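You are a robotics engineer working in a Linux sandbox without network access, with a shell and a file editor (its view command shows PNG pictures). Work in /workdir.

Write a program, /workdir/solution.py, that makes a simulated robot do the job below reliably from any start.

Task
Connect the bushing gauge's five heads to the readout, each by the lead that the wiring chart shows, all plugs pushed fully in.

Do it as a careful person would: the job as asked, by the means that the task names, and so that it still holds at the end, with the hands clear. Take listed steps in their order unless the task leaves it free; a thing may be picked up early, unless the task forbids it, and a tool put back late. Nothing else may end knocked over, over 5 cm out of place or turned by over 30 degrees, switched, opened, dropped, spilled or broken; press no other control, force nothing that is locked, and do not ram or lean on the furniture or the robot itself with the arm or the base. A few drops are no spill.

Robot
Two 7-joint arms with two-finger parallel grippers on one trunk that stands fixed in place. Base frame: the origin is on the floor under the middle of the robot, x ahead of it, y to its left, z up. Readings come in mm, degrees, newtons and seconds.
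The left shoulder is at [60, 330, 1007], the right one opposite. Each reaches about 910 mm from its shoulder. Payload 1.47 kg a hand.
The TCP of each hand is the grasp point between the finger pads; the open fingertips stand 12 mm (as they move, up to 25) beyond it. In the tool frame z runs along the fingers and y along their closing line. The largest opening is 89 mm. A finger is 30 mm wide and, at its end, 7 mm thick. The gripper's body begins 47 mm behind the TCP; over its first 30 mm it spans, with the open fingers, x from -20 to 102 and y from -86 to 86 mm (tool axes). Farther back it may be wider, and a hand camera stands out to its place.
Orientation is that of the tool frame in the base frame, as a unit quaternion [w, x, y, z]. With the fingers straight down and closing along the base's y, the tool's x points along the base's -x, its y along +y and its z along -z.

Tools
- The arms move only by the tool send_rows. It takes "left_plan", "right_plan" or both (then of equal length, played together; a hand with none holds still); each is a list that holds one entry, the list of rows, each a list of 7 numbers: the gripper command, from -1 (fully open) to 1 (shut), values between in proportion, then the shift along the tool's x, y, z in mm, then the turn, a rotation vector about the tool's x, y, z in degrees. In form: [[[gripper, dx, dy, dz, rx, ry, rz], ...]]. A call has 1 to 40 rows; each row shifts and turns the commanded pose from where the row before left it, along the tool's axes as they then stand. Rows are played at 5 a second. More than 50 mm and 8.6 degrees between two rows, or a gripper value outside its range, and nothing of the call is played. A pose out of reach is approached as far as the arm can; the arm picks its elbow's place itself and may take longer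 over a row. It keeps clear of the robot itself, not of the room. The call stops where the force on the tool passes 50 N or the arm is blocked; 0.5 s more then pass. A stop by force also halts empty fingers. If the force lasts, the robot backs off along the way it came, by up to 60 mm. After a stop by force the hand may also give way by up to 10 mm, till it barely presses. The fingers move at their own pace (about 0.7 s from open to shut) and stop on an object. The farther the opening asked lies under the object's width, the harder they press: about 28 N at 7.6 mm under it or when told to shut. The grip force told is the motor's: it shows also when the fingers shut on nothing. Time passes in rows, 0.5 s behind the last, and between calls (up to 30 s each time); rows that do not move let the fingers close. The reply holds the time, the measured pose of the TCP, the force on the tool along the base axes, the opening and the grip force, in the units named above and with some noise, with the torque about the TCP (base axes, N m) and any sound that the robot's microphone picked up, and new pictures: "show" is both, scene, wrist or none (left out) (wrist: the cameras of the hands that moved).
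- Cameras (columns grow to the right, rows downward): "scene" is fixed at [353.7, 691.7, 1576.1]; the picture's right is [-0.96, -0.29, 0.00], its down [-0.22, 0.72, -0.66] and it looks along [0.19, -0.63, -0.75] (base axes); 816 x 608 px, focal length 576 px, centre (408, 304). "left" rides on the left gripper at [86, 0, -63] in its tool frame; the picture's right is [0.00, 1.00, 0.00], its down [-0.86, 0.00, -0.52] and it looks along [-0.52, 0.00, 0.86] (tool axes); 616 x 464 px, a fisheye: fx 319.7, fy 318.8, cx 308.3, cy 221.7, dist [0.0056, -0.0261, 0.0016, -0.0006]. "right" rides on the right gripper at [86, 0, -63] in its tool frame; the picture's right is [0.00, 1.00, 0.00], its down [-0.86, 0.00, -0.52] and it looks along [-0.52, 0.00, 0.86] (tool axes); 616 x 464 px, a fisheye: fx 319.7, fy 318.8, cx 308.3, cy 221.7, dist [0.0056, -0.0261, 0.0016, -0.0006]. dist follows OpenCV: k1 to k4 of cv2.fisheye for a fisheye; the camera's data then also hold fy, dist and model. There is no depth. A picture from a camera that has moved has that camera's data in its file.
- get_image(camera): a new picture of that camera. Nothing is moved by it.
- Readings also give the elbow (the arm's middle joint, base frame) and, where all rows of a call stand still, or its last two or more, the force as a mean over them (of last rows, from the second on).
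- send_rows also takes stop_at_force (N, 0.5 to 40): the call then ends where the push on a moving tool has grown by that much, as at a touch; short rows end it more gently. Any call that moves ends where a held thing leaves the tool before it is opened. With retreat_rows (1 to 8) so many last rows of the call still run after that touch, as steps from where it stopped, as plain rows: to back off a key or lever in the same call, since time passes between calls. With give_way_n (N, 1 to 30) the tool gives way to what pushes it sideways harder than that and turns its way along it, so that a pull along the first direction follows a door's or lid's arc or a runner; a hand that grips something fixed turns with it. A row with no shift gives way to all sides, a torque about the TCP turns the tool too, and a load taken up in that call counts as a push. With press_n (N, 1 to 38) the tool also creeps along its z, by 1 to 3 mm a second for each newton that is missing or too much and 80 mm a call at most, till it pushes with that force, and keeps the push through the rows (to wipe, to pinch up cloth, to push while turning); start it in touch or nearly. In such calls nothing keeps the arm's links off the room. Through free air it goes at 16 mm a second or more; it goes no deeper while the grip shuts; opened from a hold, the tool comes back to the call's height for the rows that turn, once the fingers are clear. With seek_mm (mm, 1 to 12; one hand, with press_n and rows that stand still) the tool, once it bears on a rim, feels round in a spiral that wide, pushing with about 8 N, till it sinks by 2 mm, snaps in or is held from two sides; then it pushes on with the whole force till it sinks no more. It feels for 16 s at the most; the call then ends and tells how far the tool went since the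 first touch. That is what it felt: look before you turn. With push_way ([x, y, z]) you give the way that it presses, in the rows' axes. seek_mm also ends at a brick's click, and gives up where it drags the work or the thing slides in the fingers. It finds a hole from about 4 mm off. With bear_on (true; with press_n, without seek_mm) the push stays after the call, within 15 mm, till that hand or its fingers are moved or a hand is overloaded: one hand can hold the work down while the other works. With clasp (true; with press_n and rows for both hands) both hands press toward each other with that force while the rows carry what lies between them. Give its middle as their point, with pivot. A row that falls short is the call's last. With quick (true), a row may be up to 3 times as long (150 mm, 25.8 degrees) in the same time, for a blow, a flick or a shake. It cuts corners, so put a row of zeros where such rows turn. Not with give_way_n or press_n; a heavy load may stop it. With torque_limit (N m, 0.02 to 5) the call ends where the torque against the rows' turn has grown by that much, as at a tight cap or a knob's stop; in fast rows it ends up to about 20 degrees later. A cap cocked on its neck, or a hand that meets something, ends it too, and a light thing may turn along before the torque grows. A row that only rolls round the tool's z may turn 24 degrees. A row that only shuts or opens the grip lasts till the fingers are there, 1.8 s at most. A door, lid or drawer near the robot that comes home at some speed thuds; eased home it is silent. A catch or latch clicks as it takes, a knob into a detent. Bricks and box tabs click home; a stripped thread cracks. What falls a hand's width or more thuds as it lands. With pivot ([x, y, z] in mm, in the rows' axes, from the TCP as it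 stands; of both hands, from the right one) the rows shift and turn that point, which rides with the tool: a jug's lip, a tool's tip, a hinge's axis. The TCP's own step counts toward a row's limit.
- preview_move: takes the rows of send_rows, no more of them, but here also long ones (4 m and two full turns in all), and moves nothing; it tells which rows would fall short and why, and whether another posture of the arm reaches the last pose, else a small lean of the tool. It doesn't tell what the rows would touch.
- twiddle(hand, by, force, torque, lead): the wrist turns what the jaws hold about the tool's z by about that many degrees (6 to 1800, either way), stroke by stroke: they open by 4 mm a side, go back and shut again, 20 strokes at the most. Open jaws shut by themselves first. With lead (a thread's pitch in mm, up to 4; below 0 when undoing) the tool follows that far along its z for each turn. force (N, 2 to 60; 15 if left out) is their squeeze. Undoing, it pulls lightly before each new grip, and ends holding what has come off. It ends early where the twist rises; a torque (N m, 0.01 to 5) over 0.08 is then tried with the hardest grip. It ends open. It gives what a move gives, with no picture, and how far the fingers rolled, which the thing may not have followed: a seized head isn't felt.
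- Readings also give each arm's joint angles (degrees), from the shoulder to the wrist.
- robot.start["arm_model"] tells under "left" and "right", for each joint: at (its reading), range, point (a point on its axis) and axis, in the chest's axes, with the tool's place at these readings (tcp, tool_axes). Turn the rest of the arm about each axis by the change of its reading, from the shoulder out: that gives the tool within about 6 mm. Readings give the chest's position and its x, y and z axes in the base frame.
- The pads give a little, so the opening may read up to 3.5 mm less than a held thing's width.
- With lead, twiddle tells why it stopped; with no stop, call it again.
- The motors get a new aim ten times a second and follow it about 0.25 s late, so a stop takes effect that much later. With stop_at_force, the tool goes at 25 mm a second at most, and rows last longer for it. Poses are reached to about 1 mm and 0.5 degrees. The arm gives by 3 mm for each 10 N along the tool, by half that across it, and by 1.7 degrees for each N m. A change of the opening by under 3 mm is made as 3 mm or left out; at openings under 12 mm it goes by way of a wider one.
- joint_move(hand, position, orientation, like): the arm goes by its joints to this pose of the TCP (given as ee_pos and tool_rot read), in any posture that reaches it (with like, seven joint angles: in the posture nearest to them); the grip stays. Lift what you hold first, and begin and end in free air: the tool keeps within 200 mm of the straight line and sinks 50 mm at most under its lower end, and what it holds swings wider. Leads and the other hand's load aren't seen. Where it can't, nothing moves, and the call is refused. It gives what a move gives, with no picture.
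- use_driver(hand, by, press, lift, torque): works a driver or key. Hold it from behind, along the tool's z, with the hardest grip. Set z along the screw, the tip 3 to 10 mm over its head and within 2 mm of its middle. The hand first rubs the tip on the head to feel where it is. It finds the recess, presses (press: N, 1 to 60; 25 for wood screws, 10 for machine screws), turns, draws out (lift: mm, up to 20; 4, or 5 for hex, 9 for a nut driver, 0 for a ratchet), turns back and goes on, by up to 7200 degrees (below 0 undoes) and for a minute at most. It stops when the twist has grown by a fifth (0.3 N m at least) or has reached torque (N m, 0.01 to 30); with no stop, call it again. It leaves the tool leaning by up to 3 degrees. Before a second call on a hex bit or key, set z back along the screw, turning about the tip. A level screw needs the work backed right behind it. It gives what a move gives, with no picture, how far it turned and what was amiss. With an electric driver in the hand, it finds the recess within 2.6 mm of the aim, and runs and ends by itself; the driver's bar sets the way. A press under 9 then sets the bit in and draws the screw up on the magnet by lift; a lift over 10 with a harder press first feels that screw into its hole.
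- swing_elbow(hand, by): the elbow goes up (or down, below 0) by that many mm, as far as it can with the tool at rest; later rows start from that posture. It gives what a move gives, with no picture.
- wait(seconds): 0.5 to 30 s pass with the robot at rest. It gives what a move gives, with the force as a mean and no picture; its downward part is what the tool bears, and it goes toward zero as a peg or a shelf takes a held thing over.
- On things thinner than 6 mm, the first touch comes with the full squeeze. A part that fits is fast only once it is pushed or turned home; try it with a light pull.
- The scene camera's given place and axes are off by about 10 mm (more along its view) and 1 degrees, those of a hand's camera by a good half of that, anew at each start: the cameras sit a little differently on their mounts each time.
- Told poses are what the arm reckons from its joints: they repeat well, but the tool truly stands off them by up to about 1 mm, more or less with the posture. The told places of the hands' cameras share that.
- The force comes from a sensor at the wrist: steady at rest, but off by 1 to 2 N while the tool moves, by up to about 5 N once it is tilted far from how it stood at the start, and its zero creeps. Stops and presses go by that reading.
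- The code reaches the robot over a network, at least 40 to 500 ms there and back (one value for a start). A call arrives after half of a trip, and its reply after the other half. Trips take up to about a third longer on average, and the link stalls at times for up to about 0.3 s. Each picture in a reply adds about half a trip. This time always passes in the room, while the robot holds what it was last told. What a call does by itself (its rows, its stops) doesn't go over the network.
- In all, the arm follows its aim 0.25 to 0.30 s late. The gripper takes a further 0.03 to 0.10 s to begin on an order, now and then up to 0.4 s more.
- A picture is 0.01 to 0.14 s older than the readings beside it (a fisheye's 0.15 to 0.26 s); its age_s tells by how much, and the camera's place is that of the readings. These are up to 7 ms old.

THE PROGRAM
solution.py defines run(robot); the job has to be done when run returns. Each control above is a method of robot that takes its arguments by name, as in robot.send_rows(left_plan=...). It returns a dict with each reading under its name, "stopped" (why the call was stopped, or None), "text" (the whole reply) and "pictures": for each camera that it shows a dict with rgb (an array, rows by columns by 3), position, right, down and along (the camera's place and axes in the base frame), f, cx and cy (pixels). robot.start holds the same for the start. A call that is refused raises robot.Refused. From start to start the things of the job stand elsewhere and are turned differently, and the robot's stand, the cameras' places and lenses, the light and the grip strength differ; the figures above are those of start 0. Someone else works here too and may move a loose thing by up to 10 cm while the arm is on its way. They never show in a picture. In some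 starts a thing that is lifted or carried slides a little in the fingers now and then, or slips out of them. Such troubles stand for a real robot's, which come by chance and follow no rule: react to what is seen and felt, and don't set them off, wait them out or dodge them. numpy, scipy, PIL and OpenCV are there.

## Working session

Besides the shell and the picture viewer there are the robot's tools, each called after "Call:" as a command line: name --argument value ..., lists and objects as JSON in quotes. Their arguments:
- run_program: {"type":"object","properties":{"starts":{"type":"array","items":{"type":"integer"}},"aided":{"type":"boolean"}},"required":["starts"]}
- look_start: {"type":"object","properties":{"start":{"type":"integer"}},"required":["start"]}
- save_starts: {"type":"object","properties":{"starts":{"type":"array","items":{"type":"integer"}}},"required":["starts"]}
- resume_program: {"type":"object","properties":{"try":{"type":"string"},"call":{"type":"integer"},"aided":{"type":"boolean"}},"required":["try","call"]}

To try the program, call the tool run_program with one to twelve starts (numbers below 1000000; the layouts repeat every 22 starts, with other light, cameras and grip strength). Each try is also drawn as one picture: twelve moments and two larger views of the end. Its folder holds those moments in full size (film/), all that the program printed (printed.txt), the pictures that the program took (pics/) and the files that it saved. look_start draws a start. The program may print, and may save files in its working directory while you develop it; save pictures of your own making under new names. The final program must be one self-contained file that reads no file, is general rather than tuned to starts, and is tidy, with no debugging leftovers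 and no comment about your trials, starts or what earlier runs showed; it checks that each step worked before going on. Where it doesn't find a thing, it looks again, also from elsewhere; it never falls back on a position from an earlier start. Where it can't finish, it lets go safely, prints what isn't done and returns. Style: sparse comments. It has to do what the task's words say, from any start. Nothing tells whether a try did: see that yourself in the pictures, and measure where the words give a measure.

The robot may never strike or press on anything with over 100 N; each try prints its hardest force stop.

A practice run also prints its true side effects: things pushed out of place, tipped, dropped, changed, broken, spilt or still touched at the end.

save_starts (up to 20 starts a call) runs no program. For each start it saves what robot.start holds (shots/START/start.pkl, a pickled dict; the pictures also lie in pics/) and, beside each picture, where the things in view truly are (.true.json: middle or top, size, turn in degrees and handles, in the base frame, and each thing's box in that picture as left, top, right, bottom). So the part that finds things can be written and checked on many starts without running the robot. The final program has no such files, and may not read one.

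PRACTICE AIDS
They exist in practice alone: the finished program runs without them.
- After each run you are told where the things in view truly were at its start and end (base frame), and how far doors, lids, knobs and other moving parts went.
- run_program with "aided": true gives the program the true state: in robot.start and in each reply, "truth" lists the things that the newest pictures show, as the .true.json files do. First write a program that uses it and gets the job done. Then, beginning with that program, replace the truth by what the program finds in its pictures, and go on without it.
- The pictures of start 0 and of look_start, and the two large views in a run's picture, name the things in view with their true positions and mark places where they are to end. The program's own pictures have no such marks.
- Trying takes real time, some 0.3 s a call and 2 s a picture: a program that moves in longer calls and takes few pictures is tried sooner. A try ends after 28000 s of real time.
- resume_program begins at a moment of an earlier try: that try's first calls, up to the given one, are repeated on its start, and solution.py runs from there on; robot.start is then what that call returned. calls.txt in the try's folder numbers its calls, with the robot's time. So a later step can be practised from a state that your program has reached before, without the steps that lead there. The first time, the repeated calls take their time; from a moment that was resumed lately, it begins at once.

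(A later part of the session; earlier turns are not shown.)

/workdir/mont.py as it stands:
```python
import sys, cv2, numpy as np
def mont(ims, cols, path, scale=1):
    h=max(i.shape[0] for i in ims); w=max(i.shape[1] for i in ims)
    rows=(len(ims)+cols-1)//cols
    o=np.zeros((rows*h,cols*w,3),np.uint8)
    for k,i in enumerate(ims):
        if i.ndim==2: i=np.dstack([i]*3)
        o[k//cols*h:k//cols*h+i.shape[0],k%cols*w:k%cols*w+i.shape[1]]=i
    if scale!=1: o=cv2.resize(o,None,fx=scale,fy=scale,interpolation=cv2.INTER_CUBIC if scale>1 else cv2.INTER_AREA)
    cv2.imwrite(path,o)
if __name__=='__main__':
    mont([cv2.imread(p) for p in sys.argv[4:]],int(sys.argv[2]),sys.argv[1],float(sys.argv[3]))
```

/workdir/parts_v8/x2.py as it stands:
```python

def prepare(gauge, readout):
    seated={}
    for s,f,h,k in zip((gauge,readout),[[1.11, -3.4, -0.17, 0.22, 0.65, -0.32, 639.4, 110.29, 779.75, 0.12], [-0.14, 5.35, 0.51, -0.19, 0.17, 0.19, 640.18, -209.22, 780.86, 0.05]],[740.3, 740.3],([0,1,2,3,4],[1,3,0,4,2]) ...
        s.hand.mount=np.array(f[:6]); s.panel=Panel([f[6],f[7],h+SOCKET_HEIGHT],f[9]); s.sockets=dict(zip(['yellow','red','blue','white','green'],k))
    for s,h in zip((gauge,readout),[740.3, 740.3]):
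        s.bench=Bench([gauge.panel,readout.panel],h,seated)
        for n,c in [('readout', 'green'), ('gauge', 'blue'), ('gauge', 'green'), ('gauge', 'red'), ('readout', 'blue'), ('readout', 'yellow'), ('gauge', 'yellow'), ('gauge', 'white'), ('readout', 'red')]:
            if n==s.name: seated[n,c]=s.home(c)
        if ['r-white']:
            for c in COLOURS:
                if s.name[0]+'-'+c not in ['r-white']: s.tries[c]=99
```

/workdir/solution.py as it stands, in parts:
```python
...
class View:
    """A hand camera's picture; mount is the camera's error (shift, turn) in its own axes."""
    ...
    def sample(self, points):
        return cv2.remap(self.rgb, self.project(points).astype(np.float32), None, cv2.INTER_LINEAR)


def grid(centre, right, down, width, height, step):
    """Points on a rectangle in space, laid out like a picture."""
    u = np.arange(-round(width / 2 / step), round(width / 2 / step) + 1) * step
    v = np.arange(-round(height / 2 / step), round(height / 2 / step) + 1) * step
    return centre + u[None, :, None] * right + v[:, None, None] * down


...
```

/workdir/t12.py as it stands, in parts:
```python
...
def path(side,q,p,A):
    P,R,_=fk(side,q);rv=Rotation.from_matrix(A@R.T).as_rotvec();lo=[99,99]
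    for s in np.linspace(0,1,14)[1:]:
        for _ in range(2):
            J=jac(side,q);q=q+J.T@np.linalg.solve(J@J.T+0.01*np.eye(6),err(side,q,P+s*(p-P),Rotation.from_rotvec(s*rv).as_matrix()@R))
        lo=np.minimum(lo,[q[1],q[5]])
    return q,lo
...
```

View /workdir/runs/050_start160/film.png

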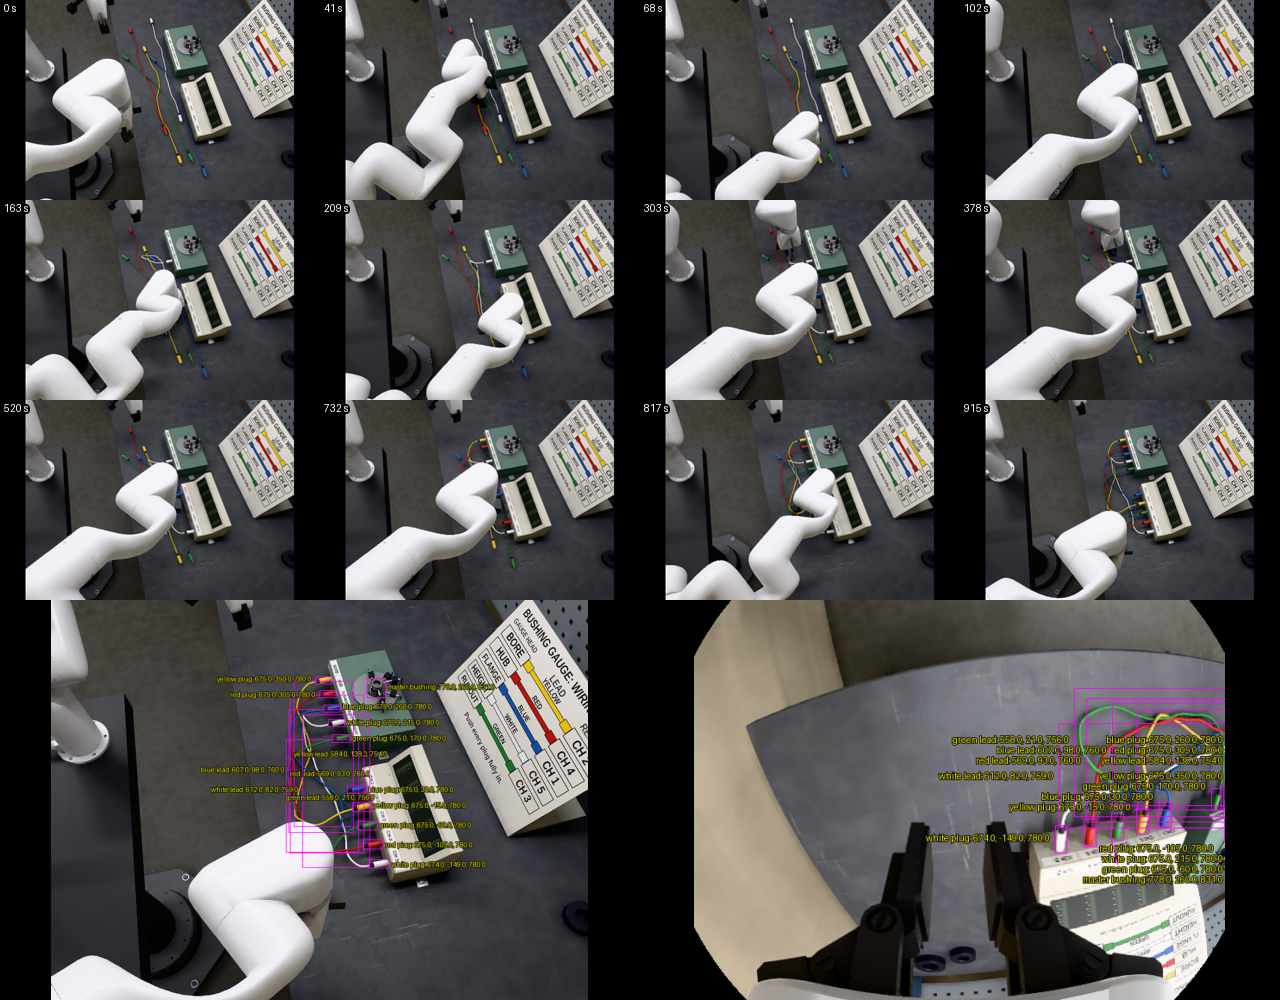

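```bash
cd /workdir && cat > /tmp/zoom.py <<'E'
import sys, json, glob, numpy as np, cv2
sys.path.insert(0,'/workdir')
import solution as S
from PIL import Image
def load(f):
    j=json.load(open(f[:-4]+'.json')); j['rgb']=np.array(Image.open(f).convert('RGB')); return j
rows=[]
for run,side,face,yc in (('050_start160','right',690,-60),('050_start162','right',690,-110),('050_start155','left',640,260)):
    fs=sorted(glob.glob(f'runs/{run}/pics/*_{side}.png'))
    f=fs[-1]; p=load(f)
    print(f, {k:v for k,v in p.items() if k in('position',)})
    v=S.View(p)
    pts=S.grid(np.array([face-25.,yc,780.5]),np.array([0,-1.,0]),np.array([-1.,0,0]),250,80,0.2)
    rows.append(v.sample(pts).clip(0,255).astype(np.uint8))
Image.fromarray(np.vstack(rows)).save('v/a.png')
E
python /tmp/zoom.py
```

```text
runs/050_start160/pics/394_right.png {'position': [619.3, -59.2, 1006.2]}
runs/050_start162/pics/345_right.png {'position': [619.6, -110.0, 1005.9]}
runs/050_start155/pics/324_left.png {'position': [568.2, 258.6, 1005.7]}
```

View /workdir/v/a.png

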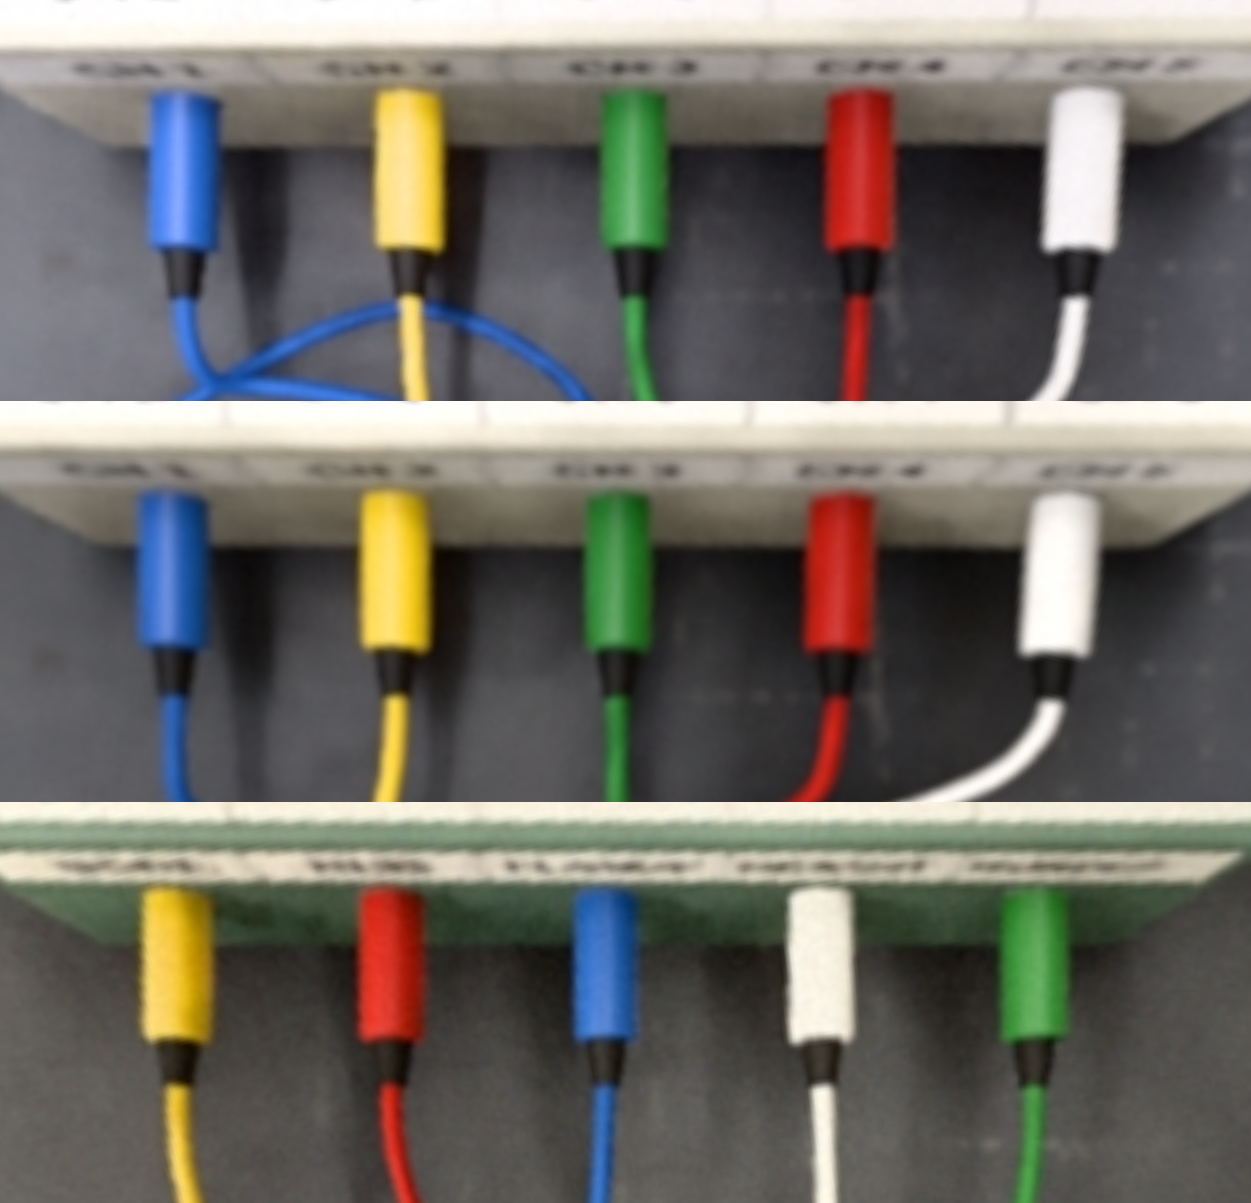

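Call:
run_program --starts '[165,166,167,168,169,170,171,172,173,174,175]'

```text
start 165: the program ran to its end; ended at 702 s after 287 calls; force stops 0; side effects: none; picture: runs/051_start165/film.png
truly, at the start (base frame, mm): yellow lead middle [526.0, 65.0, 743.0]; yellow plug middle [551.0, 359.0, 746.0], turned 173.0 degrees; yellow plug middle [501.0, -228.0, 746.0], turned 0.0 degrees; red lead middle [428.0, 214.0, 743.0]; red plug middle [436.0, 509.0, 746.0], turned 65.0 degrees; red plug middle [420.0, -80.0, 746.0], turned 0.0 degrees; blue lead middle [599.0, 161.0, 743.0]; blue plug middle [604.0, 456.0, 746.0], turned 0.0 degrees; blue plug middle [593.0, -134.0, 746.0], turned 178.0 degrees; white lead middle [481.0, 64.0, 743.0]; white plug middle [507.0, 357.0, 746.0], turned 175.0 degrees; white plug middle [457.0, -230.0, 746.0], turned -4.0 degrees; green lead middle [507.0, 161.0, 743.0]; green plug middle [537.0, 454.0, 746.0], turned 174.0 degrees; green plug middle [477.0, -132.0, 746.0], turned -5.0 degrees; master bushing middle [728.0, 310.0, 831.0], turned -90.0 degrees
truly, at the end (base frame, mm): yellow lead middle [511.0, 194.0, 760.0]; yellow plug middle [625.0, 400.0, 780.0], turned -89.0 degrees; yellow plug middle [625.0, 35.0, 780.0], turned 95.0 degrees; red lead middle [518.0, 155.0, 759.0]; red plug middle [625.0, 355.0, 780.0], turned -88.0 degrees; red plug middle [625.0, -55.0, 780.0], turned 94.0 degrees; blue lead middle [513.0, 176.0, 753.0]; blue plug middle [625.0, 310.0, 780.0], turned 87.0 degrees; blue plug middle [625.0, 80.0, 780.0], turned -88.0 degrees; white lead middle [501.0, 76.0, 757.0]; white plug middle [625.0, 265.0, 780.0], turned 96.0 degrees; white plug middle [625.0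, -100.0, 780.0], turned -81.0 degrees; green lead middle [491.0, 142.0, 756.0]; green plug middle [625.0, 220.0, 780.0], turned -86.0 degrees; green plug middle [625.0, -10.0, 780.0], turned 91.0 degrees; master bushing middle [728.0, 310.0, 831.0], turned -90.0 degrees
All five leads are connected.

start 166: the program ran to its end; ended at 935 s after 367 calls; force stops 0; side effects: none; picture: runs/051_start166/film.png
truly, at the start (base frame, mm): yellow lead middle [640.0, -157.0, 743.0]; yellow plug middle [594.0, 134.0, 746.0], turned -173.0 degrees; yellow plug middle [688.0, -448.0, 746.0], turned 14.0 degrees; red lead middle [503.0, 23.0, 743.0]; red plug middle [529.0, 317.0, 746.0], turned 143.0 degrees; red plug middle [478.0, -270.0, 746.0], turned -3.0 degrees; blue lead middle [646.0, -63.0, 743.0]; blue plug middle [640.0, 231.0, 746.0], turned 2.0 degrees; blue plug middle [650.0, -358.0, 746.0], turned -177.0 degrees; white lead middle [583.0, -25.0, 743.0]; white plug middle [590.0, 269.0, 746.0], turned 178.0 degrees; white plug middle [578.0, -320.0, 746.0], turned -1.0 degrees; green lead middle [527.0, -127.0, 743.0]; green plug middle [530.0, 168.0, 746.0], turned 179.0 degrees; green plug middle [526.0, -422.0, 746.0], turned 0.0 degrees
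truly, at the end (base frame, mm): yellow lead middle [588.0, -25.0, 760.0]; yellow plug middle [675.0, 200.0, 780.0], turned 90.0 degrees; yellow plug middle [675.0, -165.0, 780.0], turned 86.0 degrees; red lead middle [566.0, -37.0, 759.0]; red plug middle [675.0, 155.0, 780.0], turned -89.0 degrees; red plug middle [674.0, -254.0, 779.0], turned -170.0 degrees; blue lead middle [574.0, -39.0, 753.0]; blue plug middle [675.0, 110.0, 780.0], turned -90.0 degrees; blue plug middle [675.0, -120.0, 781.0], turned -79.0 degrees; white lead middle [576.0, -80.0, 757.0]; white plug middle [675.0, 65.0, 780.0], turned -104.0 degrees; white plug middle [675.0, -300.0, 780.0], turned -90.0 degrees; green lead middle [532.0, -97.0, 755.0]; green plug middle [675.0, 20.0, 780.0], turned 92.0 degrees; green plug middle [675.0, -210.0, 780.0], turned -84.0 degrees; master bushing middle [778.0, 110.0, 831.0], turned -90.0 degrees
Trying again: the yellow plug did not snap in.
Trying again: the yellow plug did not snap in.
All five leads are connected.

start 167: the program ran to its end; ended at 795 s after 277 calls; force stops 0; side effects: none; picture: runs/051_start167/film.png
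truly, at the start (base frame, mm): yellow lead middle [603.0, -36.0, 743.0]; yellow plug middle [609.0, 259.0, 746.0], turned -179.0 degrees; yellow plug middle [596.0, -330.0, 746.0], turned -1.0 degrees; red lead middle [494.0, 121.0, 743.0]; red plug middle [516.0, 415.0, 746.0], turned 63.0 degrees; red plug middle [473.0, -173.0, 746.0], turned -2.0 degrees; blue lead middle [648.0, 87.0, 743.0]; blue plug middle [681.0, 380.0, 746.0], turned -6.0 degrees; blue plug middle [614.0, -206.0, 746.0], turned 173.0 degrees; white lead middle [584.0, 120.0, 743.0]; white plug middle [601.0, 413.0, 746.0], turned 175.0 degrees; white plug middle [573.0, -172.0, 746.0], turned 6.0 degrees; green lead middle [553.0, 10.0, 744.0]; green plug middle [573.0, 301.0, 746.0], turned 3.0 degrees; green plug middle [547.0, -277.0, 746.0], turned -164.0 degrees
truly, at the end (base frame, mm): yellow lead middle [601.0, 66.0, 753.0]; yellow plug middle [675.0, 300.0, 780.0], turned 91.0 degrees; yellow plug middle [675.0, -65.0, 781.0], turned -60.0 degrees; red lead middle [572.0, 60.0, 757.0]; red plug middle [675.0, 255.0, 780.0], turned -89.0 degrees; red plug middle [675.0, -155.0, 780.0], turned -101.0 degrees; blue lead middle [609.0, 86.0, 759.0]; blue plug middle [675.0, 210.0, 780.0], turned -90.0 degrees; blue plug middle [675.0, -20.0, 780.0], turned -90.0 degrees; white lead middle [570.0, 17.0, 755.0]; white plug middle [675.0, 165.0, 780.0], turned -87.0 degrees; white plug middle [675.0, -200.0, 780.0], turned 94.0 degrees; green lead middle [531.0, -3.0, 755.0]; green plug middle [675.0, 120.0, 780.0], turned 87.0 degrees; green plug middle [675.0, -110.0, 780.0], turned -94.0 degrees; master bushing middle [778.0, 210.0, 831.0], turned -90.0 degrees
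All five leads are connected.

start 168: the program ran to its end; ended at 828 s after 283 calls; force stops 0; side effects: none; picture: runs/051_start168/film.png
truly, at the start (base frame, mm): yellow lead middle [533.0, -111.0, 743.0]; yellow plug middle [556.0, 182.0, 746.0], turned 174.0 degrees; yellow plug middle [511.0, -405.0, 746.0], turned 0.0 degrees; red lead middle [435.0, 14.0, 743.0]; red plug middle [425.0, 308.0, 746.0], turned 150.0 degrees; red plug middle [445.0, -281.0, 746.0], turned 4.0 degrees; blue lead middle [574.0, -33.0, 743.0]; blue plug middle [563.0, 262.0, 746.0], turned 2.0 degrees; blue plug middle [583.0, -327.0, 746.0], turned -179.0 degrees; white lead middle [608.0, 102.0, 743.0]; white plug middle [612.0, 397.0, 746.0], turned 179.0 degrees; white plug middle [606.0, -192.0, 746.0], turned 0.0 degrees; green lead middle [471.0, -70.0, 743.0]; green plug middle [483.0, 224.0, 746.0], turned 177.0 degrees; green plug middle [460.0, -365.0, 746.0], turned -2.0 degrees
truly, at the end (base frame, mm): yellow lead middle [549.0, 21.0, 752.0]; yellow plug middle [625.0, 249.0, 780.0], turned 91.0 degrees; yellow plug middle [625.0, -115.0, 780.0], turned -117.0 degrees; red lead middle [521.0, 8.0, 756.0]; red plug middle [625.0, 205.0, 780.0], turned -88.0 degrees; red plug middle [625.0, -205.0, 780.0], turned 129.0 degrees; blue lead middle [544.0, 54.0, 753.0]; blue plug middle [625.0, 160.0, 780.0], turned -89.0 degrees; blue plug middle [625.0, -70.0, 780.0], turned 127.0 degrees; white lead middle [530.0, -32.0, 759.0]; white plug middle [625.0, 115.0, 780.0], turned 91.0 degrees; white plug middle [625.0, -250.0, 780.0], turned -91.0 degrees; green lead middle [482.0, -54.0, 754.0]; green plug middle [625.0, 70.0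, 780.0], turned 86.0 degrees; green plug middle [625.0, -160.0, 780.0], turned 113.0 degrees; master bushing middle [728.0, 160.0, 831.0], turned -90.0 degrees
All five leads are connected.

start 169: the program ran to its end; ended at 731 s after 293 calls; force stops 0; side effects: none; picture: runs/051_start169/film.png
truly, at the start (base frame, mm): yellow lead middle [619.0, -74.0, 743.0]; yellow plug middle [649.0, 219.0, 746.0], turned -1.0 degrees; yellow plug middle [577.0, -366.0, 746.0], turned 172.0 degrees; red lead middle [555.0, 79.0, 743.0]; red plug middle [558.0, 373.0, 746.0], turned -3.0 degrees; red plug middle [545.0, -213.0, 746.0], turned 178.0 degrees; blue lead middle [662.0, 43.0, 743.0]; blue plug middle [662.0, 338.0, 746.0], turned 0.0 degrees; blue plug middle [659.0, -252.0, 746.0], turned 179.0 degrees; white lead middle [607.0, -94.0, 743.0]; white plug middle [625.0, 198.0, 746.0], turned 168.0 degrees; white plug middle [644.0, -385.0, 746.0], turned 10.0 degrees; green lead middle [554.0, 4.0, 743.0]; green plug middle [526.0, 295.0, 746.0], turned -176.0 degrees; green plug middle [575.0, -289.0, 746.0], turned 5.0 degrees; master bushing middle [778.0, 160.0, 831.0], turned -90.0 degrees
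truly, at the end (base frame, mm): yellow lead middle [598.0, 23.0, 754.0]; yellow plug middle [675.0, 250.0, 780.0], turned 90.0 degrees; yellow plug middle [675.0, -115.0, 780.0], turned -91.0 degrees; red lead middle [564.0, 8.0, 759.0]; red plug middle [675.0, 205.0, 780.0], turned -88.0 degrees; red plug middle [675.0, -205.0, 780.0], turned 97.0 degrees; blue lead middle [553.0, 38.0, 759.0]; blue plug middle [674.0, 160.0, 781.0], turned -86.0 degrees; blue plug middle [675.0, -70.0, 780.0], turned -85.0 degrees; white lead middle [558.0, -43.0, 755.0]; white plug middle [675.0, 115.0, 780.0], turned 88.0 degrees; white plug middle [675.0, -250.0, 780.0], turned -93.0 degrees; green lead middle [531.0, -31.0, 754.0]; green plug middle [675.0, 70.0, 780.0], turned 88.0 degrees; green plug middle [675.0, -160.0, 780.0], turned 94.0 degrees; master bushing middle [778.0, 160.0, 831.0], turned -90.0 degrees
All five leads are connected.

start 170: the program ran to its end; ended at 715 s after 274 calls; force stops 0; side effects: none; picture: runs/051_start170/film.png
truly, at the start (base frame, mm): yellow lead middle [655.0, 129.0, 743.0]; yellow plug middle [700.0, 419.0, 746.0], turned 166.0 degrees; yellow plug middle [611.0, -160.0, 746.0], turned -2.0 degrees; red lead middle [535.0, -11.0, 743.0]; red plug middle [484.0, 270.0, 746.0], turned -9.0 degrees; red plug middle [602.0, -294.0, 746.0], turned 19.0 degrees; blue lead middle [660.0, 69.0, 744.0]; blue plug middle [649.0, 363.0, 746.0], turned -5.0 degrees; blue plug middle [665.0, -224.0, 746.0], turned -179.0 degrees; white lead middle [515.0, -49.0, 744.0]; white plug middle [563.0, 239.0, 746.0], turned 177.0 degrees; white plug middle [502.0, -337.0, 746.0], turned -1.0 degrees; green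 lead middle [520.0, -38.0, 743.0]; green plug middle [519.0, 252.0, 746.0], turned 174.0 degrees; green plug middle [539.0, -331.0, 746.0], turned -4.0 degrees; master bushing middle [778.0, 210.0, 831.0], turned -90.0 degrees
truly, at the end (base frame, mm): yellow lead middle [614.0, 137.0, 753.0]; yellow plug middle [675.0, 300.0, 780.0], turned -88.0 degrees; yellow plug middle [675.0, -65.0, 780.0], turned 140.0 degrees; red lead middle [564.0, 45.0, 753.0]; red plug middle [675.0, 255.0, 780.0], turned -70.0 degrees; red plug middle [675.0, -155.0, 780.0], turned -92.0 degrees; blue lead middle [626.0, 121.0, 754.0]; blue plug middle [675.0, 210.0, 780.0], turned -90.0 degrees; blue plug middle [675.0, -20.0, 780.0], turned 94.0 degrees; white lead middle [550.0, -19.0, 757.0]; white plug middle [675.0, 165.0, 780.0], turned 88.0 degrees; white plug middle [675.0, -200.0, 780.0], turned -104.0 degrees; green lead middle [533.0, -1.0, 755.0]; green plug middle [675.0, 120.0, 780.0], turned 37.0 degrees; green plug middle [675.0, -110.0, 780.0], turned -87.0 degrees; master bushing middle [778.0, 210.0, 831.0], turned -90.0 degrees
All five leads are connected.

start 171: the program ran to its end; ended at 872 s after 313 calls; force stops 0; side effects: none; picture: runs/051_start171/film.png
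truly, at the start (base frame, mm): yellow lead middle [633.0, -43.0, 743.0]; yellow plug middle [602.0, 250.0, 746.0], turned -176.0 degrees; yellow plug middle [666.0, -337.0, 746.0], turned 12.0 degrees; red lead middle [506.0, -34.0, 744.0]; red plug middle [492.0, 247.0, 746.0], turned -7.0 degrees; red plug middle [551.0, -316.0, 746.0], turned 177.0 degrees; blue lead middle [671.0, 129.0, 743.0]; blue plug middle [685.0, 423.0, 746.0], turned -1.0 degrees; blue plug middle [680.0, -165.0, 746.0], turned -173.0 degrees; white lead middle [563.0, 98.0, 744.0]; white plug middle [495.0, 369.0, 746.0], turned -155.0 degrees; white plug middle [567.0, -188.0, 746.0], turned 7.0 degrees; green lead middle [541.0, 24.0, 743.0]; green plug middle [557.0, 315.0, 746.0], turned 171.0 degrees; green plug middle [516.0, -267.0, 746.0], turned 0.0 degrees
truly, at the end (base frame, mm): yellow lead middle [561.0, 96.0, 757.0]; yellow plug middle [675.0, 300.0, 780.0], turned -89.0 degrees; yellow plug middle [675.0, -65.0, 780.0], turned 92.0 degrees; red lead middle [562.0, 45.0, 760.0]; red plug middle [675.0, 255.0, 780.0], turned -88.0 degrees; red plug middle [675.0, -155.0, 780.0], turned -91.0 degrees; blue lead middle [560.0, 149.0, 756.0]; blue plug middle [675.0, 210.0, 780.0], turned -89.0 degrees; blue plug middle [675.0, -20.0, 780.0], turned -94.0 degrees; white lead middle [555.0, -5.0, 756.0]; white plug middle [675.0, 165.0, 780.0], turned 89.0 degrees; white plug middle [675.0, -200.0, 780.0], turned -88.0 degrees; green lead middle [556.0, 8.0, 757.0]; green plug middle [675.0, 120.0, 780.0], turned 93.0 degrees; green plug middle [675.0, -110.0, 780.0], turned 86.0 degrees; master bushing middle [778.0, 210.0, 831.0], turned -90.0 degrees
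Trying again: the grip on the yellow plug is not firm.
All five leads are connected.

start 172: the program ran to its end; ended at 794 s after 287 calls; force stops 0; side effects: none; picture: runs/051_start172/film.png
truly, at the start (base frame, mm): yellow lead middle [586.0, -64.0, 743.0]; yellow plug middle [598.0, 229.0, 746.0], turned 156.0 degrees; yellow plug middle [582.0, -357.0, 746.0], turned -170.0 degrees; red lead middle [485.0, -86.0, 743.0]; red plug middle [483.0, 208.0, 746.0], turned 67.0 degrees; red plug middle [487.0, -381.0, 746.0], turned 2.0 degrees; blue lead middle [611.0, -155.0, 743.0]; blue plug middle [653.0, 136.0, 746.0], turned -1.0 degrees; blue plug middle [563.0, -445.0, 746.0], turned 178.0 degrees; white lead middle [599.0, 60.0, 744.0]; white plug middle [675.0, 341.0, 746.0], turned 172.0 degrees; white plug middle [544.0, -221.0, 746.0], turned 5.0 degrees; green lead middle [550.0, -43.0, 743.0]; green plug middle [537.0, 251.0, 746.0], turned -178.0 degrees; green plug middle [563.0, -337.0, 746.0], turned 2.0 degrees
truly, at the end (base frame, mm): yellow lead middle [562.0, -8.0, 756.0]; yellow plug middle [675.0, 200.0, 780.0], turned -90.0 degrees; yellow plug middle [675.0, -165.0, 780.0], turned -92.0 degrees; red lead middle [562.0, -49.0, 761.0]; red plug middle [675.0, 155.0, 780.0], turned 85.0 degrees; red plug middle [675.0, -255.0, 780.0], turned -88.0 degrees; blue lead middle [563.0, -55.0, 759.0]; blue plug middle [675.0, 110.0, 780.0], turned -92.0 degrees; blue plug middle [675.0, -120.0, 780.0], turned 90.0 degrees; white lead middle [556.0, -101.0, 758.0]; white plug middle [675.0, 65.0, 780.0], turned 92.0 degrees; white plug middle [675.0, -300.0, 780.0], turned -90.0 degrees; green lead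 middle [536.0, -64.0, 756.0]; green plug middle [675.0, 20.0, 780.0], turned -108.0 degrees; green plug middle [675.0, -210.0, 780.0], turned 91.0 degrees; master bushing middle [778.0, 110.0, 831.0], turned -90.0 degrees
All five leads are connected.

start 173: the program ran to its end; ended at 696 s after 257 calls; force stops 0; side effects: none; picture: runs/051_start173/film.png
truly, at the start (base frame, mm): yellow lead middle [501.0, -16.0, 743.0]; yellow plug middle [507.0, 279.0, 746.0], turned 177.0 degrees; yellow plug middle [495.0, -311.0, 746.0], turned 3.0 degrees; red lead middle [373.0, -2.0, 743.0]; red plug middle [373.0, 293.0, 746.0], turned 67.0 degrees; red plug middle [373.0, -297.0, 746.0], turned 2.0 degrees; blue lead middle [535.0, 68.0, 743.0]; blue plug middle [508.0, 362.0, 746.0], turned 6.0 degrees; blue plug middle [559.0, -225.0, 746.0], turned -176.0 degrees; white lead middle [452.0, 103.0, 743.0]; white plug middle [438.0, 398.0, 746.0], turned -176.0 degrees; white plug middle [465.0, -192.0, 746.0], turned 3.0 degrees; green lead middle [419.0, 2.0, 743.0]; green plug middle [405.0, 296.0, 746.0], turned -168.0 degrees; green plug middle [410.0, -293.0, 746.0], turned -2.0 degrees
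truly, at the end (base frame, mm): yellow lead middle [455.0, 98.0, 757.0]; yellow plug middle [575.0, 300.0, 780.0], turned -87.0 degrees; yellow plug middle [575.0, -65.0, 780.0], turned -101.0 degrees; red lead middle [460.0, 50.0, 763.0]; red plug middle [575.0, 255.0, 780.0], turned -87.0 degrees; red plug middle [575.0, -155.0, 780.0], turned -92.0 degrees; blue lead middle [439.0, 56.0, 759.0]; blue plug middle [575.0, 210.0, 780.0], turned -91.0 degrees; blue plug middle [575.0, -20.0, 780.0], turned -90.0 degrees; white lead middle [466.0, 13.0, 756.0]; white plug middle [575.0, 165.0, 780.0], turned -60.0 degrees; white plug middle [575.0, -200.0, 780.0], turned -91.0 degrees; green lead middle [436.0, 7.0, 756.0]; green plug middle [575.0, 120.0, 780.0], turned 80.0 degrees; green plug middle [574.0, -110.0, 779.0], turned -118.0 degrees; master bushing middle [678.0, 210.0, 831.0], turned -90.0 degrees
All five leads are connected.

start 174: the program ran to its end; ended at 834 s after 317 calls; force stops 0; side effects: none; picture: runs/051_start174/film.png
truly, at the start (base frame, mm): yellow lead middle [576.0, -56.0, 743.0]; yellow plug middle [534.0, 234.0, 746.0], turned 0.0 degrees; yellow plug middle [617.0, -348.0, 746.0], turned -171.0 degrees; red lead middle [442.0, 57.0, 743.0]; red plug middle [447.0, 352.0, 746.0], turned 66.0 degrees; red plug middle [438.0, -237.0, 746.0], turned 1.0 degrees; blue lead middle [558.0, -117.0, 744.0]; blue plug middle [625.0, 168.0, 746.0], turned -20.0 degrees; blue plug middle [521.0, -408.0, 746.0], turned 173.0 degrees; white lead middle [505.0, 76.0, 743.0]; white plug middle [492.0, 370.0, 746.0], turned -178.0 degrees; white plug middle [520.0, -219.0, 746.0], turned 3.0 degrees; green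 lead middle [578.0, 52.0, 744.0]; green plug middle [594.0, 337.0, 746.0], turned 174.0 degrees; green plug middle [558.0, -226.0, 747.0], turned 11.0 degrees; master bushing middle [728.0, 160.0, 831.0], turned -90.0 degrees
truly, at the end (base frame, mm): yellow lead middle [586.0, 27.0, 754.0]; yellow plug middle [625.0, 250.0, 780.0], turned 87.0 degrees; yellow plug middle [625.0, -115.0, 780.0], turned 7.0 degrees; red lead middle [511.0, 0.0, 759.0]; red plug middle [625.0, 205.0, 780.0], turned -86.0 degrees; red plug middle [625.0, -205.0, 780.0], turned -106.0 degrees; blue lead middle [512.0, -9.0, 757.0]; blue plug middle [625.0, 160.0, 780.0], turned 93.0 degrees; blue plug middle [625.0, -70.0, 780.0], turned 90.0 degrees; white lead middle [504.0, -59.0, 758.0]; white plug middle [625.0, 115.0, 780.0], turned 103.0 degrees; white plug middle [625.0, -250.0, 780.0], turned -92.0 degrees; green lead middle [513.0, -8.0, 757.0]; green plug middle [625.0, 70.0, 780.0], turned 113.0 degrees; green plug middle [625.0, -160.0, 780.0], turned -90.0 degrees; master bushing middle [728.0, 160.0, 831.0], turned -90.0 degrees
Trying again: the grip on the blue plug is not firm.
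All five leads are connected.

start 175: the program ran to its end; ended at 699 s after 267 calls; force stops 0; side effects: none; picture: runs/051_start175/film.png
truly, at the start (base frame, mm): yellow lead middle [551.0, 14.0, 744.0]; yellow plug middle [576.0, 306.0, 746.0], turned -3.0 degrees; yellow plug middle [524.0, -279.0, 746.0], turned -178.0 degrees; red lead middle [474.0, 69.0, 743.0]; red plug middle [474.0, 364.0, 746.0], turned 67.0 degrees; red plug middle [474.0, -226.0, 746.0], turned 2.0 degrees; blue lead middle [630.0, 84.0, 743.0]; blue plug middle [640.0, 378.0, 746.0], turned -2.0 degrees; blue plug middle [618.0, -211.0, 746.0], turned 177.0 degrees; white lead middle [563.0, 152.0, 743.0]; white plug middle [554.0, 446.0, 746.0], turned -178.0 degrees; white plug middle [609.0, -138.0, 746.0], turned 16.0 degrees; green lead middle [527.0, 82.0, 743.0]; green plug middle [506.0, 375.0, 746.0], turned -175.0 degrees; green plug middle [556.0, -210.0, 746.0], turned 13.0 degrees; master bushing middle [778.0, 260.0, 831.0], turned -90.0 degrees
truly, at the end (base frame, mm): yellow lead middle [557.0, 146.0, 756.0]; yellow plug middle [675.0, 350.0, 780.0], turned -87.0 degrees; yellow plug middle [675.0, -15.0, 780.0], turned 104.0 degrees; red lead middle [561.0, 103.0, 762.0]; red plug middle [675.0, 305.0, 780.0], turned -86.0 degrees; red plug middle [675.0, -105.0, 780.0], turned -86.0 degrees; blue lead middle [573.0, 82.0, 753.0]; blue plug middle [675.0, 260.0, 780.0], turned -85.0 degrees; blue plug middle [675.0, 30.0, 780.0], turned -91.0 degrees; white lead middle [559.0, 55.0, 754.0]; white plug middle [675.0, 215.0, 780.0], turned -79.0 degrees; white plug middle [675.0, -150.0, 780.0], turned 91.0 degrees; green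 lead middle [539.0, 87.0, 757.0]; green plug middle [675.0, 170.0, 780.0], turned 96.0 degrees; green plug middle [675.0, -60.0, 780.0], turned 92.0 degrees; master bushing middle [778.0, 260.0, 831.0], turned -90.0 degrees
All five leads are connected.
```

```bash
cd /workdir; cat pt.py; sed -n 1,5p runs/050_start160/calls.txt; cat runs/050_start160/printed.txt; grep -n "" runs/050_start160/calls.txt | sed -n 95,175p | cut -c1-150 | paste - - - - | cut -c1-220
```

```text
"""pt.py RUN t0 t1 side [cols scale]: montage of pictures taken between two times (debug build)"""
import sys,glob,json,cv2,re,numpy as np
from mont import mont
d,t0,t1,side=sys.argv[1],float(sys.argv[2]),float(sys.argv[3]),sys.argv[4]
J=[l.split() for l in open(d+'/joints.txt')]
J=[(float(w[1]),np.array([float(x) for x in w[12:15]])) for w in J if w[0]==side]
ims=[];k=0
for p in sorted(glob.glob(f'{d}/pics/*_{side}.png')):
    j=json.load(open(p[:-3]+'json'))
    r,dn,al=(np.array(j[x]) for x in ('right','down','along'))
    x=-0.857*dn-0.515*al; z=-0.515*dn+0.857*al
    tcp=np.array(j['position'])-86*x+63*z
    m=[i for i in range(k,len(J)) if np.linalg.norm(J[i][1]-tcp)<1.5]
    if not m: continue
    k=m[0]+1; t=J[m[0]][0]
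    if t0<=t<=t1:
        i=cv2.imread(p); cv2.putText(i,f'{p.split("/")[-1][:-4]} {t}',(150,455),0,0.7,(0,0,255),2); ims.append(i)
print(len(ims))
mont(ims[:12],int(sys.argv[5]) if len(sys.argv)>5 else 3,'v/a.png',float(sys.argv[6]) if len(sys.argv)>6 else 1)
1 4.2 s joint_move
2 8.2 s joint_move
3 9.7 s send_rows
4 12.3 s send_rows
5 14.2 s send_rows
Trying again: the blue plug did not snap in.
Trying again: the blue plug did not snap in.
All five leads are connected.
95:95 247.6 s send_rows	96:96 248.4 s send_rows	97:97 249.7 s send_rows	98:98 269.4 s send_rows
99:99 274.1 s send_rows	100:100 276.9 s send_rows	101:101 280.4 s send_rows	102:102 281.6 s send_rows
103:103 283.5 s send_rows	104:104 285.4 s send_rows	105:105 286.9 s joint_move	106:106 288.4 s send_rows
107:107 290.6 s send_rows	108:108 292.4 s joint_move	109:109 293.9 s send_rows	110:110 296.2 s send_rows
111:111 300.2 s send_rows	112:112 302.9 s send_rows	113:113 304.2 s send_rows	114:114 305.4 s send_rows
115:115 308.3 s send_rows	116:116 309.6 s send_rows	117:117 312.6 s send_rows	118:118 313.9 s send_rows
119:119 320.8 s send_rows	120:120 326.9 s send_rows	121:121 329.7 s send_rows	122:122 330.6 s send_rows
123:123 331.8 s send_rows	124:124 333.3 s send_rows	125:125 335.4 s send_rows	126:126 338.1 s send_rows
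127:127 338.9 s send_rows	128:128 340.2 s send_rows	129:129 348.8 s send_rows	130:130 356.8 s send_rows
131:131 358.6 s send_rows	132:132 361.5 s send_rows	133:133 365.0 s send_rows	134:134 367.5 s send_rows
135:135 374.4 s send_rows	136:136 377.6 s send_rows	137:137 378.4 s send_rows	138:138 379.7 s send_rows
139:139 381.4 s send_rows	140:140 383.4 s send_rows	141:141 385.8 s joint_move	142:142 387.3 s send_rows
143:143 389.4 s send_rows	144:144 390.9 s joint_move	145:145 392.4 s send_rows	146:146 394.5 s send_rows
147:147 398.7 s send_rows	148:148 401.4 s send_rows	149:149 402.9 s send_rows	150:150 404.5 s send_rows
151:151 407.4 s send_rows	152:152 408.3 s send_rows	153:153 409.8 s send_rows	154:154 412.6 s send_rows
155:155 415.8 s send_rows	156:156 416.7 s send_rows	157:157 417.9 s send_rows	158:158 419.4 s send_rows
159:159 420.9 s send_rows	160:160 423.8 s send_rows	161:161 424.7 s send_rows	162:162 426.1 s send_rows
163:163 434.6 s send_rows	164:164 441.8 s send_rows	165:165 443.8 s send_rows	166:166 446.1 s send_rows
167:167 449.8 s send_rows	168:168 452.3 s send_rows	169:169 459.1 s send_rows	170:170 462.2 s send_rows
171:171 463.0 s send_rows	172:172 464.3 s send_rows	173:173 466.0 s send_rows	174:174 467.9 s send_rows
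175:175 470.4 s joint_move			
```

```bash
cd /workdir && cat res.py | head -60; echo ------; cat check.py
```

```text
"""res.py RUN TIME: writes parts/x2.py with the state at TIME, prints the call to resume from"""
import sys,re,numpy as np
d,T=sys.argv[1],float(sys.argv[2])
log=open(d+'/log.txt').read()
fits=[[float(x) for x in m.split()] for m in re.findall(r'fit \[(.*?)\]',log,re.S)]
f=[[x for x in fits if x[7]>50][-1],[x for x in fits if x[7]<50][-1]]
H=[float(x) for x in re.findall(r'   bench \S+ (\S+)',log)][-2:][::-1]
seated=[];cur=None
for l in log.splitlines():
    if l.startswith('=='):
        w=l.split()
        if float(w[3])>=T-0.01: break
        cur=(w[1],w[2])
    if re.match(r'    (push|seek) .*True',l): seated.append(cur)
open('parts/x2.py','w').write(f'''
def prepare(gauge, readout):
    seated={{}}
    for s,f,h,k in zip((gauge,readout),{f},{H},([0,1,2,3,4],[1,3,0,4,2])):
        s.hand.mount=np.array(f[:6]); s.panel=Panel([f[6],f[7],h+SOCKET_HEIGHT],f[9]); s.sockets=dict(zip(['yellow','red','blue','white','green'],k))
    for s,h in zip((gauge,readout),{H}):
        s.bench=Bench([gauge.panel,readout.panel],h,seated)
        for n,c in {seated}:
            if n==s.name: seated[n,c]=s.home(c); s.tries[c]=1
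        if {sys.argv[3:]}:
            for c in COLOURS:
                if s.name[0]+'-'+c not in {sys.argv[3:]}: s.tries[c]=99
''')
print(max(int(l.split()[0]) for l in open(d+'/calls.txt') if float(l.split()[1])<=T+0.06), seated)
------
import sys,glob,re
args=[a for a in sys.argv[1:] if not a.startswith('-')]
for d in args:
    print('#####',d)
    out=[]
    for l in open(d+'/log.txt'):
        if re.match(r'      (mv|grip|jm|lowered|[a-z]+ \[)',l): continue
        l=l.rstrip().replace('np.float64','').replace('np.float32','').replace('array','')
        if '-v' in sys.argv: print(l[:420]); continue
        if l.startswith('=='):
            w=l.split(); out.append('\n'+w[1][0]+'-'+w[2]+' '+w[3]+('' if l.endswith('set()') else ' MISSING '+l.split('missing')[1]))
        elif l.startswith('   grasp'):
            m=re.search(r'\[(.*?)\] (\S+) cost (\S+) off (\S+) lean (\S+) (\S+) (\S+)',l); p=[round(float(x)) for x in m[1].split()]
            out.append(f' ({p[0]},{p[1]},{m[2]})'+(f' c{m[3]} o{m[4]} l{m[5]} r{m[7]}' if float(m[3])>0.3 else ''))
        elif l.startswith('    grip short'):
            w=l.split()
            if abs(float(w[2]))>1 or not 12<float(w[3])<13.5: out.append(f' short{w[2]}/w{w[3]}')
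        elif l.startswith('    push'):
            w=l.split()
            if w[1]=='30' : out.append(' push30 '+w[2]+w[-1])
        elif l.startswith('    first'): out.append(' ft'+l.split()[2])
        elif l.startswith('    inspect'):
            m=re.search(r'\[\s*(\S+?)\s*,',l); out.append(('\n' if not out[-1].startswith(' i:') else '')+' i:'+l.split()[1][0]+(m[1] if m else 'None')); out[-1]=out[-1].replace('\n','') 
        elif l.startswith('   regrip'): out.append(' regrip')
        elif l.startswith('   shed'): out.append(' shed')
        elif l.startswith('   roll'): out.append(' ROLL')
        elif re.match(r'\s*(FAILED|STOPPED|tug|seek|push again|close hidden|close None|JOINT)',l): out.append(' ['+l.strip()[:110]+']')
    print(''.join(out).strip())
```

```bash
cd /workdir && ./mk && grep -c DBG solution.py
```

```text
36
```

Call:
run_program --starts '[160,166,154]'

```text
start 160: the program ran to its end; ended at 807 s after 321 calls; force stops 0; side effects: none; picture: runs/052_start160/film.png
truly, at the start (base frame, mm): yellow lead middle [591.0, 50.0, 743.0]; yellow plug middle [579.0, 340.0, 746.0], turned -175.0 degrees; yellow plug middle [606.0, -241.0, 746.0], turned 12.0 degrees; red lead middle [552.0, 189.0, 743.0]; red plug middle [530.0, 482.0, 746.0], turned -176.0 degrees; red plug middle [577.0, -105.0, 746.0], turned 6.0 degrees; blue lead middle [668.0, -18.0, 743.0]; blue plug middle [609.0, 265.0, 746.0], turned 28.0 degrees; blue plug middle [688.0, -312.0, 746.0], turned -177.0 degrees; white lead middle [653.0, 226.0, 743.0]; white plug middle [653.0, 521.0, 746.0], turned 180.0 degrees; white plug middle [656.0, -69.0, 746.0], turned 1.0 degrees; green lead middle [595.0, 44.0, 744.0]; green plug middle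 [476.0, 308.0, 746.0], turned -145.0 degrees; green plug middle [651.0, -242.0, 746.0], turned 10.0 degrees; master bushing middle [778.0, 260.0, 831.0], turned -90.0 degrees
truly, at the end (base frame, mm): yellow lead middle [577.0, 136.0, 753.0]; yellow plug middle [675.0, 350.0, 780.0], turned 81.0 degrees; yellow plug middle [675.0, -15.0, 780.0], turned -92.0 degrees; red lead middle [565.0, 105.0, 754.0]; red plug middle [675.0, 305.0, 780.0], turned 18.0 degrees; red plug middle [675.0, -105.0, 780.0], turned -100.0 degrees; blue lead middle [540.0, 104.0, 756.0]; blue plug middle [675.0, 260.0, 780.0], turned -87.0 degrees; blue plug middle [675.0, 30.0, 780.0], turned -90.0 degrees; white lead middle [574.0, 59.0, 758.0]; white plug middle [675.0, 215.0, 780.0], turned 49.0 degrees; white plug middle [675.0, -150.0, 780.0], turned -90.0 degrees; green lead middle [568.0, 37.0, 757.0]; green plug middle [675.0, 170.0, 780.0], turned 85.0 degrees; green plug middle [675.0, -60.0, 780.0], turned -92.0 degrees; master bushing middle [778.0, 260.0, 831.0], turned -90.0 degrees
Trying again: the grip on the white plug is not firm.
All five leads are connected.

start 166: the program ran to its end; ended at 761 s after 307 calls; force stops 0; side effects: none; picture: runs/052_start166/film.png
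truly, at the start (base frame, mm): yellow lead middle [640.0, -157.0, 743.0]; yellow plug middle [594.0, 134.0, 746.0], turned -173.0 degrees; yellow plug middle [688.0, -448.0, 746.0], turned 14.0 degrees; red lead middle [503.0, 23.0, 743.0]; red plug middle [529.0, 317.0, 746.0], turned 143.0 degrees; red plug middle [478.0, -270.0, 746.0], turned -3.0 degrees; blue lead middle [646.0, -63.0, 743.0]; blue plug middle [640.0, 231.0, 746.0], turned 2.0 degrees; blue plug middle [650.0, -358.0, 746.0], turned -177.0 degrees; white lead middle [583.0, -25.0, 743.0]; white plug middle [590.0, 269.0, 746.0], turned 178.0 degrees; white plug middle [578.0, -320.0, 746.0], turned -1.0 degrees; green lead middle [527.0, -127.0, 743.0]; green plug middle [530.0, 168.0, 746.0], turned 179.0 degrees; green plug middle [526.0, -422.0, 746.0], turned 0.0 degrees
truly, at the end (base frame, mm): yellow lead middle [578.0, -16.0, 759.0]; yellow plug middle [675.0, 200.0, 780.0], turned -91.0 degrees; yellow plug middle [675.0, -165.0, 780.0], turned -61.0 degrees; red lead middle [563.0, -46.0, 759.0]; red plug middle [675.0, 155.0, 780.0], turned -100.0 degrees; red plug middle [675.0, -255.0, 780.0], turned 114.0 degrees; blue lead middle [574.0, -59.0, 755.0]; blue plug middle [675.0, 110.0, 780.0], turned -91.0 degrees; blue plug middle [675.0, -120.0, 780.0], turned -90.0 degrees; white lead middle [552.0, -109.0, 756.0]; white plug middle [675.0, 65.0, 780.0], turned 96.0 degrees; white plug middle [675.0, -300.0, 780.0], turned -94.0 degrees; green lead middle [531.0, -102.0, 756.0]; green plug middle [675.0, 20.0, 780.0], turned 92.0 degrees; green plug middle [675.0, -210.0, 780.0], turned -92.0 degrees; master bushing middle [778.0, 110.0, 831.0], turned -90.0 degrees
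All five leads are connected.

start 154: the program ran to its end; ended at 830 s after 316 calls; force stops 0; side effects: none; picture: runs/052_start154/film.png
truly, at the start (base frame, mm): yellow lead middle [668.0, -58.0, 743.0]; yellow plug middle [667.0, 236.0, 746.0], turned 178.0 degrees; yellow plug middle [670.0, -353.0, 746.0], turned 5.0 degrees; red lead middle [537.0, 167.0, 743.0]; red plug middle [586.0, 458.0, 746.0], turned 139.0 degrees; red plug middle [488.0, -123.0, 746.0], turned -8.0 degrees; blue lead middle [609.0, -26.0, 743.0]; blue plug middle [625.0, 268.0, 746.0], turned -3.0 degrees; blue plug middle [590.0, -320.0, 746.0], turned 176.0 degrees; white lead middle [651.0, 91.0, 743.0]; white plug middle [647.0, 386.0, 746.0], turned -179.0 degrees; white plug middle [658.0, -204.0, 746.0], turned 2.0 degrees; green lead middle [565.0, 42.0, 743.0]; green plug middle [576.0, 336.0, 746.0], turned 177.0 degrees; green plug middle [554.0, -253.0, 746.0], turned -2.0 degrees; master bushing middle [778.0, 210.0, 831.0], turned -90.0 degrees
truly, at the end (base frame, mm): yellow lead middle [573.0, 91.0, 758.0]; yellow plug middle [674.0, 300.0, 780.0], turned -90.0 degrees; yellow plug middle [675.0, -65.0, 780.0], turned 83.0 degrees; red lead middle [562.0, 53.0, 758.0]; red plug middle [675.0, 255.0, 780.0], turned -83.0 degrees; red plug middle [675.0, -155.0, 780.0], turned 96.0 degrees; blue lead middle [556.0, 55.0, 757.0]; blue plug middle [675.0, 210.0, 780.0], turned -89.0 degrees; blue plug middle [675.0, -20.0, 780.0], turned -90.0 degrees; white lead middle [556.0, 5.0, 759.0]; white plug middle [675.0, 165.0, 780.0], turned -90.0 degrees; white plug middle [675.0, -200.0, 780.0], turned -89.0 degrees; green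 lead middle [541.0, 39.0, 757.0]; green plug middle [675.0, 120.0, 780.0], turned 89.0 degrees; green plug middle [675.0, -110.0, 780.0], turned -91.0 degrees; master bushing middle [778.0, 210.0, 831.0], turned -90.0 degrees
All five leads are connected.
```

```bash
cd /workdir && cat > solution.py <<'E'
def run(robot):
    s = robot.start
    print(s["text"][:900])
    for side in ("left", "right"):
        r = robot.get_image(camera=side)
    for t in r.get("truth", []):
        if "plug" in t["name"]:
            print(t["name"], t["centre"], t.get("yaw"), t.get("tilt"))
E
for r in 050_start160 051_start166 050_start154; do echo $r; awk 'NR>1 && $2-p>6.5 {printf "%s:%.1f(%.1f) ", $1,$2,$2-p} {p=$2}' runs/$r/calls.txt; echo; done
```

```text
050_start160
46:130.8(18.1) 78:208.5(11.4) 98:269.4(19.7) 119:320.8(6.9) 129:348.8(8.6) 130:356.8(8.0) 135:374.4(6.9) 163:434.6(8.5) 164:441.8(7.2) 169:459.1(6.8) 207:552.8(14.1) 227:603.8(8.7) 247:659.6(14.0) 267:708.2(8.4) 287:762.4(12.4) 307:817.4(14.4) 326:863.9(6.9) 327:871.5(7.6) 
051_start166
46:121.7(12.1) 75:195.0(15.7) 95:245.4(10.1) 124:319.4(17.8) 154:386.9(6.7) 155:393.6(6.7) 164:416.3(8.7) 165:423.7(7.4) 170:441.3(6.6) 189:483.6(6.9) 244:621.8(12.9) 264:676.3(14.1) 284:725.9(8.6) 304:778.3(11.7) 324:834.5(14.9) 343:879.9(6.9) 344:886.7(6.8) 
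050_start154
64:172.7(8.7) 84:228.1(12.0) 113:305.7(12.8) 133:366.0(17.6) 163:441.7(9.7) 164:448.5(6.8) 183:492.1(7.2) 184:499.5(7.4) 193:524.4(10.3) 199:547.6(7.0) 218:593.9(11.1) 238:644.8(7.8) 258:694.3(7.0) 259:706.1(11.8) 289:783.9(14.6) 309:838.9(12.0) 328:890.2(10.5) 
```

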